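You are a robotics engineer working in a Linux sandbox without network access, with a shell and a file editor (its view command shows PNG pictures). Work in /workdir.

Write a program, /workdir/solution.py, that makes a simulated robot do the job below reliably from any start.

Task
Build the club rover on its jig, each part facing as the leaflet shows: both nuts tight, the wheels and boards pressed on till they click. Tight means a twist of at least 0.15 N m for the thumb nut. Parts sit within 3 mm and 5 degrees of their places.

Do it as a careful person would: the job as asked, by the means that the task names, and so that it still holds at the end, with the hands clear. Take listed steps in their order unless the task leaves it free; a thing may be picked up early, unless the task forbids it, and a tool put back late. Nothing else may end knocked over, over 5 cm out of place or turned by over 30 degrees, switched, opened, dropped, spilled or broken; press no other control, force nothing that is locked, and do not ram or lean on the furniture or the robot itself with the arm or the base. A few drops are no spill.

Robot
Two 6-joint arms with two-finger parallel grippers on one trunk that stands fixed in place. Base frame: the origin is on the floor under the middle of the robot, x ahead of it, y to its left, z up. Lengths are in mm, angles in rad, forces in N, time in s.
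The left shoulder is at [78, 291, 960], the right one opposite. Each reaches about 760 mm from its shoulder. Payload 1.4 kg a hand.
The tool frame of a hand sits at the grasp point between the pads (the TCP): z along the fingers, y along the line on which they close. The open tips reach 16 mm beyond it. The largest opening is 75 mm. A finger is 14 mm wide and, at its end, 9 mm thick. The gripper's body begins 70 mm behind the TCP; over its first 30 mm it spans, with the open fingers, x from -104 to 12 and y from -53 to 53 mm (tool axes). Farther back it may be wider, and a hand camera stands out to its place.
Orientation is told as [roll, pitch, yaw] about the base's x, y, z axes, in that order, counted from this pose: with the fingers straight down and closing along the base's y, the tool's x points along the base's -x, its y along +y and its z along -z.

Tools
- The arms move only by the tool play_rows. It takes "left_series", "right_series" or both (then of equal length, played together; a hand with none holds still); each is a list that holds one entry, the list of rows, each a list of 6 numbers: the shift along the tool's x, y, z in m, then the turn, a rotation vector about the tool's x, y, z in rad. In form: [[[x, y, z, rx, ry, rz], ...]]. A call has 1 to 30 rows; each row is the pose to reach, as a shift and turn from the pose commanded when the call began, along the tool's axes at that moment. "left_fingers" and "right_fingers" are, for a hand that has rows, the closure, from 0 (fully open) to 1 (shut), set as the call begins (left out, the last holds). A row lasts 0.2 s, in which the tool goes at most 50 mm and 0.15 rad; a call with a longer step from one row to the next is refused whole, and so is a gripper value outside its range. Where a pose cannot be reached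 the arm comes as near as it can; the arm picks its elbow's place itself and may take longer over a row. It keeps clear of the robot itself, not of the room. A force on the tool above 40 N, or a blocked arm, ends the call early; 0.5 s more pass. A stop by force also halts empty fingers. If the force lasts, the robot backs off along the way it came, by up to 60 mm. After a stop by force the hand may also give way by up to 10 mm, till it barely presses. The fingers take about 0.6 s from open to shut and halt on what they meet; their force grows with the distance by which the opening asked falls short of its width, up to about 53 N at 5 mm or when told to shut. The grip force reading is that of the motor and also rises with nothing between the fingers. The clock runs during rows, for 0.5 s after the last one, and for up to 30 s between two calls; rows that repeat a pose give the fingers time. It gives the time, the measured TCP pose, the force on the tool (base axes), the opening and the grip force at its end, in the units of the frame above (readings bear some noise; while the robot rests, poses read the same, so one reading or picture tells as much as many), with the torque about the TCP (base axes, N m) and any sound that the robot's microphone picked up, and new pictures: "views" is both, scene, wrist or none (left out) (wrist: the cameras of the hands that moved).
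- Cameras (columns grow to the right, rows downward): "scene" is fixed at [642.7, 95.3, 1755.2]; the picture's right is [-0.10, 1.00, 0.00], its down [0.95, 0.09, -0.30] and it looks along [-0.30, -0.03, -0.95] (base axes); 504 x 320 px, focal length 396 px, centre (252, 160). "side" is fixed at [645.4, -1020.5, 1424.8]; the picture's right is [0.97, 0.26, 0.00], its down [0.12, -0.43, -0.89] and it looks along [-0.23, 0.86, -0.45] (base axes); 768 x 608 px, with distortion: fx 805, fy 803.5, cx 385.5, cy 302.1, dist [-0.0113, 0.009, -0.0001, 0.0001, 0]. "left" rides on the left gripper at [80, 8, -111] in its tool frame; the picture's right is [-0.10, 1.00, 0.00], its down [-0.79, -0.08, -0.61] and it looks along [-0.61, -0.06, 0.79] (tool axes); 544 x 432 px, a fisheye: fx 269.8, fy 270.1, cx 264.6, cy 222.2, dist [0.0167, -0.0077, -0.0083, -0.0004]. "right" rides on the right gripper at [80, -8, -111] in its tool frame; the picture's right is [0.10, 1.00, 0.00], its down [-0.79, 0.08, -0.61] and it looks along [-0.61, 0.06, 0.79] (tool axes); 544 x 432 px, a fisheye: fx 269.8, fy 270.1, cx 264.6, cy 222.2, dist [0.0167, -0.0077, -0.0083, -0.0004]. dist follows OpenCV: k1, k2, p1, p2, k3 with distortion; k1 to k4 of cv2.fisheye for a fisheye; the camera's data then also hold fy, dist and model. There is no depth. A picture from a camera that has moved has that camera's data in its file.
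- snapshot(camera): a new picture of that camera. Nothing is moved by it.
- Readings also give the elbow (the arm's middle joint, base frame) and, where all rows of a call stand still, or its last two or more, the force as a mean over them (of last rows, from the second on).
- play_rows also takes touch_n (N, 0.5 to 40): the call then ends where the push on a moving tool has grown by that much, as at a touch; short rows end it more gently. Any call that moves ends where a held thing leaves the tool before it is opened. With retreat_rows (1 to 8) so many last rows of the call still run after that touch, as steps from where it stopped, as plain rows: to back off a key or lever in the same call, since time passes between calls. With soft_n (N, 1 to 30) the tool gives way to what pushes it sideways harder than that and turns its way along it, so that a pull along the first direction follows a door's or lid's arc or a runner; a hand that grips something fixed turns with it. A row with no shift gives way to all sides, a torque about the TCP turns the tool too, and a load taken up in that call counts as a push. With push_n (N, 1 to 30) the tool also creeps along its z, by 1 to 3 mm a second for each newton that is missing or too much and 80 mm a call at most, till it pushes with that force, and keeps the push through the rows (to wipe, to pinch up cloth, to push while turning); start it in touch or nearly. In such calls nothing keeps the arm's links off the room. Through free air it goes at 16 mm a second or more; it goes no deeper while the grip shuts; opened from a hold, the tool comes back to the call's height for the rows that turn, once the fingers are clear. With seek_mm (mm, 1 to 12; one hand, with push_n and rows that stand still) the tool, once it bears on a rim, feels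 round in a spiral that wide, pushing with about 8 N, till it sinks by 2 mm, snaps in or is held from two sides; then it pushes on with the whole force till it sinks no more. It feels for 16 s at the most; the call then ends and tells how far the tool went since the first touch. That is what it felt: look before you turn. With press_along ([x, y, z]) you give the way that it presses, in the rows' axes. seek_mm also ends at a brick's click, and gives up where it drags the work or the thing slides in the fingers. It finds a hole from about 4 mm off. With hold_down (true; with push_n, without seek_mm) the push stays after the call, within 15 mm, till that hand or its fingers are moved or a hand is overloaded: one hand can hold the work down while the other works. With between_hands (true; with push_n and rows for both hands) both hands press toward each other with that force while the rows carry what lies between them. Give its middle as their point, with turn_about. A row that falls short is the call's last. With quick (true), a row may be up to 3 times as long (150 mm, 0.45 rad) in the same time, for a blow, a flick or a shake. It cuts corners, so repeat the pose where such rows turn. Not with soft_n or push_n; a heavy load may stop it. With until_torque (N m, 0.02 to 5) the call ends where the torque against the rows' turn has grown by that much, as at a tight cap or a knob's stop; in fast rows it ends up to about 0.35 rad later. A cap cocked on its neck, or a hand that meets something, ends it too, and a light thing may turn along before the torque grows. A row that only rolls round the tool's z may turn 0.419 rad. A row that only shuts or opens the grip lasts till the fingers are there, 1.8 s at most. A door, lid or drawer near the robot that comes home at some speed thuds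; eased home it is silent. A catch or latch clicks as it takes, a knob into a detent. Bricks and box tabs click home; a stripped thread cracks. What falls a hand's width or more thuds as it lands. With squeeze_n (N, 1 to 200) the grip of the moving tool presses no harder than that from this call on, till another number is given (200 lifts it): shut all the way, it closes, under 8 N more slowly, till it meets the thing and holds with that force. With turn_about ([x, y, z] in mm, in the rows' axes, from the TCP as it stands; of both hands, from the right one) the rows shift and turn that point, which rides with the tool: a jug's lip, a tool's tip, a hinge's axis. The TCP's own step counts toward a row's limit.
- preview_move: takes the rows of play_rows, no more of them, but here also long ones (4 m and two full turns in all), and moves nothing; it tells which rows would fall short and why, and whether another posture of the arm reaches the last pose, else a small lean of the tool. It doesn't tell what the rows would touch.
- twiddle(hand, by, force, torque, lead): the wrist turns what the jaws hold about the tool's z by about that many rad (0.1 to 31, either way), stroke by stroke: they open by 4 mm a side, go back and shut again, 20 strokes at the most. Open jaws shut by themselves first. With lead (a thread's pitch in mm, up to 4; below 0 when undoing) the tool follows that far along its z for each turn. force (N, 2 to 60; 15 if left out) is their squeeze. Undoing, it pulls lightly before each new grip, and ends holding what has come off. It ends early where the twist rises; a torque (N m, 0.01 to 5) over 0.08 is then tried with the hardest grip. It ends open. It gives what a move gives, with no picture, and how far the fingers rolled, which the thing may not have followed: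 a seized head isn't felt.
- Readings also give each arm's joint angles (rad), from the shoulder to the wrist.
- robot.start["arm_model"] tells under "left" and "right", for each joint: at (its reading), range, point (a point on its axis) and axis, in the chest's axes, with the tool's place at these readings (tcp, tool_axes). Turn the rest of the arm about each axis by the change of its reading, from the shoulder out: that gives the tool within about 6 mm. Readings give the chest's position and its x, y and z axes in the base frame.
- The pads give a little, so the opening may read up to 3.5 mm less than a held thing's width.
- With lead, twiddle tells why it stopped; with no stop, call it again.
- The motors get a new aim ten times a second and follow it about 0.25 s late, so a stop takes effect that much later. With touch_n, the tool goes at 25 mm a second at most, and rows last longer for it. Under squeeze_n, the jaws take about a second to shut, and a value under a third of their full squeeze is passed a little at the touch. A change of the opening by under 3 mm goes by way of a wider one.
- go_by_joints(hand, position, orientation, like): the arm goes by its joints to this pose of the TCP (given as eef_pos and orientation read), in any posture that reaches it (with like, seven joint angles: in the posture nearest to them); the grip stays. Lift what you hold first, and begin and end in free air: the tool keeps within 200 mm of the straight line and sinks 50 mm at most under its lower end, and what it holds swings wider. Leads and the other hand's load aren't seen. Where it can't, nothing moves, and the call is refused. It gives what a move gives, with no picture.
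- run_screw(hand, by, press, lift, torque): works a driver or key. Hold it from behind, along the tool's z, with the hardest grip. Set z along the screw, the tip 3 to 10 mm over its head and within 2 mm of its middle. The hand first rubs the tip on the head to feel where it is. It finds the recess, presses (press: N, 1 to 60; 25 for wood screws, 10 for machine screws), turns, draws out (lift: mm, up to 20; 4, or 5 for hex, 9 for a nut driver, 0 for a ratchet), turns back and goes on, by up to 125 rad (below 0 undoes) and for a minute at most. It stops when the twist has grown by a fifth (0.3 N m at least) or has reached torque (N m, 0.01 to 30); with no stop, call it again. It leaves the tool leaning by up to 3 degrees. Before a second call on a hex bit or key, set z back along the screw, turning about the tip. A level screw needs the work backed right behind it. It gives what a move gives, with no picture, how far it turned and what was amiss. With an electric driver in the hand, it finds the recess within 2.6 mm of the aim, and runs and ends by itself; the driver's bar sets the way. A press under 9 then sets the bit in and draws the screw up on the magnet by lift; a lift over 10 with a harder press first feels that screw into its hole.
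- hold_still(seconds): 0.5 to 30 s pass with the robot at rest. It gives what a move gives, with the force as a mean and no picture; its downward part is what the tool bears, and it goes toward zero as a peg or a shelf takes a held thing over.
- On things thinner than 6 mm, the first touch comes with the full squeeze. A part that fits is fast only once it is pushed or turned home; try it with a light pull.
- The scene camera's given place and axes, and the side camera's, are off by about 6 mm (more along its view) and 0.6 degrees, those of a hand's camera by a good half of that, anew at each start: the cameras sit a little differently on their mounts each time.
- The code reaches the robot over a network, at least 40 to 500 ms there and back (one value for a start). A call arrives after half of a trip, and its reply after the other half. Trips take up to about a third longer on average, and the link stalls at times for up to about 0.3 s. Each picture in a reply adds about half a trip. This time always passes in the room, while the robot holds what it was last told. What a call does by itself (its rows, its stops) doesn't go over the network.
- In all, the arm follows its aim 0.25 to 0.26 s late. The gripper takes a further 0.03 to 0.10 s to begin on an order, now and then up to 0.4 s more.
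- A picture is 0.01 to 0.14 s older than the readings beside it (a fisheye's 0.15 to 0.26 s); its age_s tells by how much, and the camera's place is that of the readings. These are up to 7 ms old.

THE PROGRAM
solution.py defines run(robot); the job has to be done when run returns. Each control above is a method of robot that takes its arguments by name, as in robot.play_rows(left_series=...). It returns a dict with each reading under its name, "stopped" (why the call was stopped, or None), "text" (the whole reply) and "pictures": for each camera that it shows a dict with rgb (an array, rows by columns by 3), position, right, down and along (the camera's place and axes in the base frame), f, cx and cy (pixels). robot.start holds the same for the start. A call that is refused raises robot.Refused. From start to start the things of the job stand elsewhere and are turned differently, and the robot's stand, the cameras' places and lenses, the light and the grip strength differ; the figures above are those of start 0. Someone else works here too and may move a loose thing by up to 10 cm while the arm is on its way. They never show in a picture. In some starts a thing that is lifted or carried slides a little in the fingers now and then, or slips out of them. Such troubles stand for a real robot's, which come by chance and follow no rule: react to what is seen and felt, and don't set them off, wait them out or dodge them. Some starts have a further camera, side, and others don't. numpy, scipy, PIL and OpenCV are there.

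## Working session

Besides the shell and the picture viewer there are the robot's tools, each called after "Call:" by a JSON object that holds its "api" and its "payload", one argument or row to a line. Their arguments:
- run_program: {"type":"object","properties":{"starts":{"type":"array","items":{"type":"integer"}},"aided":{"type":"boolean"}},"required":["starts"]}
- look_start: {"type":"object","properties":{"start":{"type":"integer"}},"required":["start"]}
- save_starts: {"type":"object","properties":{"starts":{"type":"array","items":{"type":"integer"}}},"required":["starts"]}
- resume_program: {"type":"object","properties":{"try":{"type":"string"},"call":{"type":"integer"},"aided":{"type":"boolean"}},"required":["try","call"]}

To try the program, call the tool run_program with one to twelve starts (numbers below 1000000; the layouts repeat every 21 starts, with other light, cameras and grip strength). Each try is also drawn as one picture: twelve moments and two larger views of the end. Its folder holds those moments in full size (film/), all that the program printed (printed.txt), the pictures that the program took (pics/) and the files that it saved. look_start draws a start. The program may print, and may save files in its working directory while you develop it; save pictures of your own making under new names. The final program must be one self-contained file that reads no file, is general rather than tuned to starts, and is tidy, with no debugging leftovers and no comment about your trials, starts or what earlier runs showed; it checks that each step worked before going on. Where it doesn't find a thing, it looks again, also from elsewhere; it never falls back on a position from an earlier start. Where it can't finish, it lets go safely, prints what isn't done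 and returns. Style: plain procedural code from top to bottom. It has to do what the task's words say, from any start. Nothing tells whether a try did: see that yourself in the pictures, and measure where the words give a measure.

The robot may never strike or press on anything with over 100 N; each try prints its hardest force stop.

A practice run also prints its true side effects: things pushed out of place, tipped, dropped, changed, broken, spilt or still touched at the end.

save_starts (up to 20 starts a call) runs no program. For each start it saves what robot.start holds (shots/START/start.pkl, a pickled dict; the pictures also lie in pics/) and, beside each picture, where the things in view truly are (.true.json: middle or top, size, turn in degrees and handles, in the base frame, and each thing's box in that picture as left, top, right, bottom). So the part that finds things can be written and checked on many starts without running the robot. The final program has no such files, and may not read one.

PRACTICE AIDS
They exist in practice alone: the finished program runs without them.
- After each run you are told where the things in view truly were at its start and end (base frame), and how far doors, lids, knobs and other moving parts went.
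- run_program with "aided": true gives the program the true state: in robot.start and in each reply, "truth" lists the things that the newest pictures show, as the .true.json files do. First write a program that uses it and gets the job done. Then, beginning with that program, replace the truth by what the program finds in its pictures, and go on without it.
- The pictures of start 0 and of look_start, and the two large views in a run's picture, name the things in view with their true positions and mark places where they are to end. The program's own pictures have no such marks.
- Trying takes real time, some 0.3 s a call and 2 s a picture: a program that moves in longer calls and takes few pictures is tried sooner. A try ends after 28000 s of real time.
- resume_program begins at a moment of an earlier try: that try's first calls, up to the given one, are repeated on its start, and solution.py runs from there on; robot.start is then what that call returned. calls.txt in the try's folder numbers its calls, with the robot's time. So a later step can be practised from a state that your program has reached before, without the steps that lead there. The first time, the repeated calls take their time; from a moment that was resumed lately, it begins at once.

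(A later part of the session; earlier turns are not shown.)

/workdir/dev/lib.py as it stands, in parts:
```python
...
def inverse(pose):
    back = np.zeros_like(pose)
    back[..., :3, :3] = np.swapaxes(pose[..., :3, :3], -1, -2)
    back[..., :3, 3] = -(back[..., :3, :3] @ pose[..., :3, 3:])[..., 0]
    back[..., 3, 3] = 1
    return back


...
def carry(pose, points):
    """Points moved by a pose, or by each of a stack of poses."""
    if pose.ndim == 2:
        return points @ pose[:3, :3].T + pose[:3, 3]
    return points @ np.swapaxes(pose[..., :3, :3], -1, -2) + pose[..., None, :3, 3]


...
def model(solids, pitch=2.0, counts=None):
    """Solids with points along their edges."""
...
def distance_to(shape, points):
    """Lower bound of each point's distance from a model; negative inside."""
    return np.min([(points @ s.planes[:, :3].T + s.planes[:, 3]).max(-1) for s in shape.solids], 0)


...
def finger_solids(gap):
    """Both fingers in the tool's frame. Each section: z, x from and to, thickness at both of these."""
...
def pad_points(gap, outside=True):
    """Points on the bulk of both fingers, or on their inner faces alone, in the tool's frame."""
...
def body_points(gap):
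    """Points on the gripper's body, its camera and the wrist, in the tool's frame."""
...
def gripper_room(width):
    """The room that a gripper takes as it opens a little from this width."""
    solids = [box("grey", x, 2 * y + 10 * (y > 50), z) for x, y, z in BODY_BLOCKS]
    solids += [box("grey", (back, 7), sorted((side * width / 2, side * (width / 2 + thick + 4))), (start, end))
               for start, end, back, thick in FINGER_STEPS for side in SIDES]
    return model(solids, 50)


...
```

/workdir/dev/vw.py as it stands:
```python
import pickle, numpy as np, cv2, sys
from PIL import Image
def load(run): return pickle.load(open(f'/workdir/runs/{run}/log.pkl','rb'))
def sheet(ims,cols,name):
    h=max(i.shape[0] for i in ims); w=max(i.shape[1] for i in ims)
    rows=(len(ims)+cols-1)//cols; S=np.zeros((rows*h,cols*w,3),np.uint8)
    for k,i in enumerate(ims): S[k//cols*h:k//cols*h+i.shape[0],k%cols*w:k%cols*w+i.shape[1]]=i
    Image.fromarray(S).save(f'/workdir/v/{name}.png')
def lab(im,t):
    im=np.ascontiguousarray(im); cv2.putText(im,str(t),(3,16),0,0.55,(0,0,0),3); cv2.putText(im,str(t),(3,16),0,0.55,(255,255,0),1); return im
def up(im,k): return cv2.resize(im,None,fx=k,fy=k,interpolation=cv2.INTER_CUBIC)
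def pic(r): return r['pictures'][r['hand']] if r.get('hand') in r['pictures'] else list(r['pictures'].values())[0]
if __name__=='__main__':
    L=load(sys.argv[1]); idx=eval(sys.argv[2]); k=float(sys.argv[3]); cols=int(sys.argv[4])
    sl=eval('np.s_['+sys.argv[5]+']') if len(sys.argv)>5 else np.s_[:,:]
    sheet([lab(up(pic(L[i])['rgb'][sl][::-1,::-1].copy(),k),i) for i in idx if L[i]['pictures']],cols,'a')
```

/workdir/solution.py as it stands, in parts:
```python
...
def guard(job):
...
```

Call:
{"api": "run_program", "payload": {
  "starts": [2,113,108],
  "aided": true
}}

```text
start 2: the program ran to its end; ended at 52 s after 136 calls; force stops 0; side effects: none; picture: runs/033_start2/film.png
truly, at the start (base frame, mm): battery holder middle [597.0, 331.0, 760.0], turned 14.0 degrees; gear motor middle [451.0, 136.0, 761.0], turned 84.0 degrees; gear motor middle [450.0, -177.0, 761.0], turned 96.0 degrees; motor clamp middle [446.0, 240.0, 762.0], turned -90.0 degrees; thumb nut middle [367.0, 11.0, 757.0], turned 96.0 degrees; thumb nut middle [525.0, 365.0, 747.0], turned -70.0 degrees; drive wheel middle [590.0, 140.0, 778.0], turned 180.0 degrees; drive wheel middle [590.0, -180.0, 778.0], turned 0.0 degrees; controller board middle [363.0, -268.0, 762.0], turned -73.0 degrees; line sensor middle [425.0, -361.0, 762.0], turned -46.0 degrees; sonar module middle [559.0, -425.0, 747.0], turned -5.0 degrees; rover chassis middle [525.0, -20.0, 787.0], turned -90.0 degrees; green work board middle [516.0, -20.0, 757.0], turned -90.0 degrees; yellow banana plug middle [620.0, 424.0, 746.0], turned -95.0 degrees; yellow banana plug middle [620.0, 464.0, 746.0], turned 91.0 degrees; red banana plug middle [620.0, 400.0, 746.0], turned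 117.0 degrees
truly, at the end (base frame, mm): battery holder middle [597.0, 331.0, 760.0], turned 14.0 degrees; gear motor middle [451.0, 136.0, 761.0], turned 84.0 degrees; gear motor middle [450.0, -177.0, 761.0], turned 96.0 degrees; motor clamp middle [446.0, 240.0, 762.0], turned -90.0 degrees; thumb nut middle [367.0, 11.0, 757.0], turned 96.0 degrees; thumb nut middle [525.0, 365.0, 747.0], turned -70.0 degrees; drive wheel middle [590.0, 140.0, 778.0], turned 180.0 degrees; drive wheel middle [590.0, -180.0, 778.0], turned 0.0 degrees; controller board middle [363.0, -268.0, 762.0], turned -73.0 degrees; line sensor middle [425.0, -361.0, 762.0], turned -46.0 degrees; sonar module middle [559.0, -425.0, 747.0], turned -5.0 degrees
room 0.9871228641779259
every row is in reach
every row is in reach
room 0.8960571566497764
every row is in reach
every row is in reach
room 0.08746292712662274
every row is in reach
every row is in reach

start 113: the program ran to its end; ended at 50 s after 32 calls; force stops 0; side effects: none; picture: runs/033_start113/film.png
truly, at the start (base frame, mm): battery holder middle [580.0, 316.0, 760.0], turned 104.0 degrees; gear motor middle [451.0, 136.0, 761.0], turned 82.0 degrees; gear motor middle [450.0, -177.0, 761.0], turned 98.0 degrees; motor clamp middle [446.0, 240.0, 762.0], turned -90.0 degrees; thumb nut middle [569.0, 190.0, 757.0], turned 106.0 degrees; thumb nut middle [351.0, -31.0, 749.0], turned 53.0 degrees; drive wheel middle [590.0, 140.0, 778.0], turned 180.0 degrees; drive wheel middle [590.0, -180.0, 778.0], turned 0.0 degrees; controller board middle [475.0, -347.0, 766.0], turned -1.0 degrees; line sensor middle [333.0, -285.0, 754.0], turned -103.0 degrees; sonar module middle [689.0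, -141.0, 748.0], turned 93.0 degrees; knurled nut middle [619.0, -445.0, 757.0], turned 180.0 degrees; yellow banana plug middle [620.0, 464.0, 746.0], turned 91.0 degrees; yellow banana plug middle [620.0, 424.0, 746.0], turned -95.0 degrees; black banana plug middle [620.0, 488.0, 746.0], turned 112.0 degrees; red banana plug middle [620.0, 400.0, 746.0], turned 117.0 degrees
truly, at the end (base frame, mm): battery holder middle [580.0, 316.0, 760.0], turned 104.0 degrees; gear motor middle [451.0, 136.0, 761.0], turned 82.0 degrees; gear motor middle [450.0, -177.0, 761.0], turned 98.0 degrees; motor clamp middle [446.0, 240.0, 762.0], turned -90.0 degrees; thumb nut middle [569.0, 190.0, 757.0], turned 106.0 degrees; thumb nut middle [351.0, -31.0, 749.0], turned 53.0 degrees; drive wheel middle [590.0, 140.0, 778.0], turned 180.0 degrees; drive wheel middle [590.0, -180.0, 778.0], turned 0.0 degrees; controller board middle [475.0, -347.0, 766.0], turned -1.0 degrees; line sensor middle [333.0, -285.0, 754.0], turned -103.0 degrees; sonar module middle [689.0, -141.0, 748.0], turned 93.0 degrees; rover chassis middle [525.0, -20.0, 787.0], turned -90.0 degrees; green work board middle [516.0, -20.0, 757.0], turned -90.0 degrees; red banana plug middle [620.0, 360.0, 746.0], turned 94.0 degrees; red banana plug middle [620.0, 400.0, 746.0], turned 117.0 degrees; yellow banana plug middle [620.0, 424.0, 746.0], turned -95.0 degrees
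views 14 50.1
 find left motor [-152.  -60.  760.] (np.float64(0.58), np.float64(1.94), np.float64(1.44))
 find right motor [148. -56. 760.] (np.float64(0.6), np.float64(1.64), np.float64(1.35))
 find clamp [-260.  -80.  760.] (np.float64(0.47), np.float64(3.2), np.float64(151.61))
 find battery holder [-340.   60.  760.] (np.float64(0.43), np.float64(1.66), np.float64(72.0))
 find line sensor [-380.   96.  750.] (np.float64(0.13), np.float64(-0.26), np.float64(0.0))
 find line sensor [-248.  -80.  760.] (np.float64(0.15), np.float64(0.11), np.float64(1.67))
 find line sensor [ 252. -196.  750.] (np.float64(0.47), np.float64(1.67), np.float64(2.17))
 find left wheel [164.  52. 770.] (np.float64(0.75), np.float64(1.68), np.float64(2.59))
 find right wheel [-164.   48.  770.] (np.float64(0.73), np.float64(1.79), np.float64(131.23))
 find controller [336. -56. 760.] (np.float64(0.5), np.float64(1.97), np.float64(2.24))
 find sonar [112. 168. 750.] (np.float64(0.51), np.float64(2.39), np.float64(1.92))
 find left thumb nut [  12. -176.  750.] (np.float64(0.66), np.float64(1.93), np.float64(1.05))
 find right thumb nut [-212.   44.  760.] (np.float64(0.66), np.float64(2.2), np.float64(1.17))
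battery holder 3.0; left motor 1.9; right motor 0.6; clamp 1.3; left thumb nut 1.6; right thumb nut 0.8; left wheel 1.5; right wheel 1.5; controller 0.4; line sensor 2.3; sonar 2.9; CKPT 0 32 t 50.1

start 108: the program crashed; ended at 31 s after 19 calls; force stops 0; side effects: none; picture: runs/033_start108/film.png
truly, at the start (base frame, mm): battery holder middle [512.0, 205.0, 760.0], turned 107.0 degrees; gear motor middle [556.0, 132.0, 761.0], turned 41.0 degrees; gear motor middle [335.0, -90.0, 761.0], turned 48.0 degrees; motor clamp middle [626.0, 208.0, 762.0], turned -135.0 degrees; thumb nut middle [655.0, 296.0, 757.0], turned -50.0 degrees; thumb nut middle [744.0, 226.0, 757.0], turned -60.0 degrees; drive wheel middle [657.0, 36.0, 778.0], turned 135.0 degrees; drive wheel middle [431.0, -191.0, 778.0], turned -45.0 degrees; controller board middle [274.0, -35.0, 756.0], turned 120.0 degrees; line sensor middle [493.0, -227.0, 762.0], turned -141.0 degrees; sonar module middle [449.0, -333.0, 747.0], turned -117.0 degrees; rover chassis middle [499.0, -32.0, 787.0], turned -135.0 degrees; green work board middle [492.0, -25.0, 757.0], turned -135.0 degrees; knurled nut middle [264.0, -399.0, 757.0], turned 135.0 degrees; rover leaflet middle [715.0, -206.0, 873.0], turned -138.0 degrees
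truly, at the end (base frame, mm): battery holder middle [512.0, 205.0, 760.0], turned 107.0 degrees; gear motor middle [556.0, 132.0, 761.0], turned 41.0 degrees; gear motor middle [335.0, -90.0, 761.0], turned 48.0 degrees; motor clamp middle [626.0, 208.0, 762.0], turned -135.0 degrees; thumb nut middle [655.0, 296.0, 757.0], turned -50.0 degrees; thumb nut middle [744.0, 226.0, 757.0], turned -60.0 degrees; drive wheel middle [657.0, 36.0, 778.0], turned 135.0 degrees; drive wheel middle [431.0, -191.0, 778.0], turned -45.0 degrees; controller board middle [274.0, -35.0, 756.0], turned 120.0 degrees; line sensor middle [493.0, -227.0, 762.0], turned -141.0 degrees; sonar module middle [449.0, -333.0, 747.0], turned -117.0 degrees; class computer middle [284.0, -552.0, 777.0], turned -45.0 degrees; knurled nut middle [264.0, -399.0, 757.0], turned 135.0 degrees; repair board middle [351.0, -570.0, 745.0], turned -45.0 degrees; green work board middle [492.0, -25.0, 757.0], turned -135.0 degrees; fan middle [390.0, -694.0, 757.0], turned -33.0 degrees
 >> 19 ["left hand out of reach, approached as far as the arm can: row 8 (row 8: the arm would meet the robot's body; short by 34.0 mm and 0.035 rad)"] Traceback (most recent call last):
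  File "<frozen runpy>", line 203, in _run_module_as_main
  File "<frozen runpy>", line 88, in _run_code
  File "solution.py", line 26, in run
    vs=survey(job,bench_points()); print('views',len(vs),job.robot.last['time_s'])
  File "/workdir/dev/lib.py", line 1250, in survey
    travel(job, arm, q)
    ~~~~~~^^^^^^^^^^^^^
  File "/workdir/dev/lib.py", line 1080, in travel
    play(job, arm, np.r_[rows, rows[-1:]], gap)
    ~~~~^^^^^^^^^^^^^^^^^^^^^^^^^^^^^^^^^^^^^^^
  File "/workdir/dev/lib.py", line 939, in play
    raise Trouble(f"the {arm.hand} arm was stopped: {reply['stopped'] or short[0]}")
lib.Trouble: the left arm was stopped: left hand out of reach, approached as far as the arm can: row 8 (row 8: the arm would meet the robot's body; short by 34.0 mm and 0.035 rad)
```

```bash
cd /workdir/dev; export OMP_NUM_THREADS=1 OPENBLAS_NUM_THREADS=1
python3 - <<'E'
from dv import *
import re
log=pickle.load(open('/workdir/runs/033_start2/guard.pkl','rb'))
out=[]
def fingers(gap): return model(finger_solids(gap),3)
for TR,aim,P,gap,text in log:
    m=re.search(r'row (\d+)',text); k=int(m.group(1))-1 if m else None
    F=fingers(gap); room=gripper_room(gap); pts=np.r_[pad_points(gap),body_points(gap)]
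    dF=distance_to(F,carry(inverse(TR)@P,F.points)).min(1); dR=distance_to(room,carry(inverse(TR)@P,pts)).min(1)
    B=model(room.solids[:4],50); dB=distance_to(B,carry(inverse(TR)@P,body_points(gap))).min(1)
    j=k if k is not None else len(P)-1
    out.append((k,round(dF[:j+1].min(),1),round(dR[:j+1].min(),1),round(dB[:j+1].min(),1),text[:90] if k is not None else ''))
print(sum(o[0] is None for o in out),len(out))
print('free',[o[1:4] for o in out if o[0] is None][:30])
for o in [o for o in out if o[0] is not None][:40]: print(*o)
E
tail -5 /workdir/runs/033_start108/calls.txt | cut -c1-300; ls /workdir/runs/033_start108
```

```text
103 120
free [(np.float64(-2.0), np.float64(-6.9), np.float64(9.0)), (np.float64(-3.3), np.float64(-27.7), np.float64(-27.7)), (np.float64(-4.4), np.float64(-8.5), np.float64(-8.3)), (np.float64(-2.5), np.float64(-23.4), np.float64(-23.4)), (np.float64(-5.8), np.float64(-8.5), np.float64(9.0)), (np.float64(-5.2), np.float64(-26.0), np.float64(-26.0)), (np.float64(-6.7), np.float64(-27.7), np.float64(-27.7)), (np.float64(-2.0), np.float64(-7.6), np.float64(-2.1)), (np.float64(-2.9), np.float64(-15.7), np.float64(-15.7)), (np.float64(-5.7), np.float64(-27.9), np.float64(-27.9)), (np.float64(-2.2), np.float64(-27.8), np.float64(-27.8)), (np.float64(-5.2), np.float64(-27.2), np.float64(-27.2)), (np.float64(-3.2), np.float64(-8.0), np.float64(-0.2)), (np.float64(-4.2), np.float64(-27.9), np.float64(-27.9)), (np.float64(-5.6), np.float64(-26.4), np.float64(-26.4)), (np.float64(-3.6), np.float64(-7.6), np.float64(-1.1)), (np.float64(-3.8), np.float64(-28.0), np.float64(-28.0)), (np.float64(-2.4), np.float64(-7.0), np.float64(9.5)), (np.float64(-3.2), np.float64(-8.2), np.float64(-6.1)), (np.float64(-5.8), np.float64(-26.7), np.float64(-26.7)),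 (np.float64(-6.5), np.float64(-27.9), np.float64(-27.8)), (np.float64(-4.5), np.float64(-20.3), np.float64(-20.3)), (np.float64(-2.4), np.float64(-6.8), np.float64(-6.5)), (np.float64(0.6), np.float64(-6.5), np.float64(23.5)), (np.float64(-4.0), np.float64(-8.3), np.float64(4.9)), (np.float64(-3.0), np.float64(-9.4), np.float64(-9.4)), (np.float64(-4.1), np.float64(-27.9), np.float64(-27.9)), (np.float64(-6.6), np.float64(-27.9), np.float64(-27.9)), (np.float64(-4.9), np.float64(-23.3), np.float64(-13.1)), (np.float64(-5.1), np.float64(-8.4), np.float64(-2.5))]
18 -5.1 -27.8 -27.3 left hand would fall short: row 19, 20, 21, 22, 23, 24, 25 (row 19: the arm would meet the
8 -1.9 -29.7 -29.7 left hand would fall short: row 9, 10, 11, 12, 13, 14, 15, 16, 17, 18, 19, 20, 21, 22, 23,
21 -4.7 -28.0 -28.0 left hand would fall short: row 22, 23, 24, 25 (row 22: the arm would meet the other arm; 
18 -4.4 -29.1 -29.1 left hand would fall short: row 19, 20, 21, 22, 23, 24, 25 (row 19: the arm would meet the
23 -3.0 -25.7 -25.7 left hand would fall short: row 24, 25 (row 24: the arm would meet the other arm; short by
20 -5.6 -27.9 -27.0 left hand would fall short: row 21, 22, 23, 24, 25 (row 21: the arm would meet the other a
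9 -2.6 -28.0 -28.0 left hand would fall short: row 10, 11, 12, 13, 14, 15, 16, 17, 18, 19, 20, 21, 22, 23, 24
20 -5.9 -27.9 -27.9 left hand would fall short: row 21, 22, 23, 24, 25 (row 21: the arm would meet the other a
0 53.9 19.0 27.9 left hand would fall short: row 1, 2, 3, 4, 5, 6, 7, 8, 9, 10, 11, 12, 13, 14, 15, 16, 17,
15 -4.7 -30.9 -30.9 left hand would fall short: row 16, 17, 18, 19, 20, 21, 22, 23, 24, 25 (row 16: the arm wo
24 -5.1 -28.8 -28.8 left hand would fall short: row 25 (row 25: the arm would meet the other arm; short by 6.0
23 -6.6 -27.4 -27.4 left hand would fall short: row 24, 25 (row 24: the arm would meet the other arm; short by
0 42.2 18.2 39.3 left hand would fall short: row 1, 2, 3, 4, 5, 6, 7, 8, 9, 10, 11, 12, 13, 14, 15, 16, 17,
17 -3.6 -27.8 -22.0 left hand would fall short: row 18, 19, 20, 21, 22, 23, 24, 25 (row 18: the arm would meet
0 42.8 10.4 10.4 left hand would fall short: row 1, 2, 3, 4, 5, 6, 7, 8, 9, 10, 11, 12, 13, 14, 15, 16, 17,
0 36.2 12.3 30.5 left hand would fall short: row 1, 2, 3, 4, 5, 6, 7, 8, 9, 10, 11, 12, 13, 14, 15, 16, 17,
3 24.0 -7.4 15.3 left hand would fall short: row 4, 5, 6, 7, 8, 9, 10, 11, 12, 13, 14, 15, 16, 17, 18, 19, 
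15 26.6 s play_rows
16 26.6 s snapshot
17 29.0 s play_rows
18 29.0 s snapshot
19 31.4 s play_rows
calls.txt
film
film.png
pics
printed.txt
solution.py
```

```bash
cd /workdir/dev; ls /workdir/runs/033_start108/film /workdir/runs/033_start108/pics | head -50; python3 - <<'E'
from dv import *
import glob
fs=sorted(glob.glob('/workdir/runs/033_start108/film/*'))[-2:]
sheet([cv2.resize(cv2.imread(f)[...,::-1],None,fx=.8,fy=.8) for f in fs],2,'a')
E
cat /workdir/runs/033_start108/pics/$(ls /workdir/runs/033_start108/pics | grep json | tail -1)
```

```text
/workdir/runs/033_start108/film:
00_0s.png
01_0s.png
02_5s.png
03_5s.png
04_15s.png
05_15s.png
06_20s.png
07_20s.png
08_27s.png
09_27s.png
10_31s.png
11_31s.png

/workdir/runs/033_start108/pics:
000_left.json
000_left.png
000_right.json
000_right.png
000_scene.json
000_scene.png
000_side.json
000_side.png
008_left.json
008_left.png
010_left.json
010_left.png
013_left.json
013_left.png
015_left.json
015_left.png
017_left.json
017_left.png
020_left.json
020_left.png
022_left.json
022_left.png
{"position": [235.6, 157.4, 957.4], "right": [0.5649, 0.8231, 0.0579], "down": [0.1492, -0.1709, 0.974], "along": [0.8115, -0.5416, -0.2194], "f": 269.8, "cx": 264.6, "cy": 222.2, "fy": 270.1, "dist": [0.0167, -0.0077, -0.0083, -0.0004], "model": "fisheye", "age_s": 0.231}
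```

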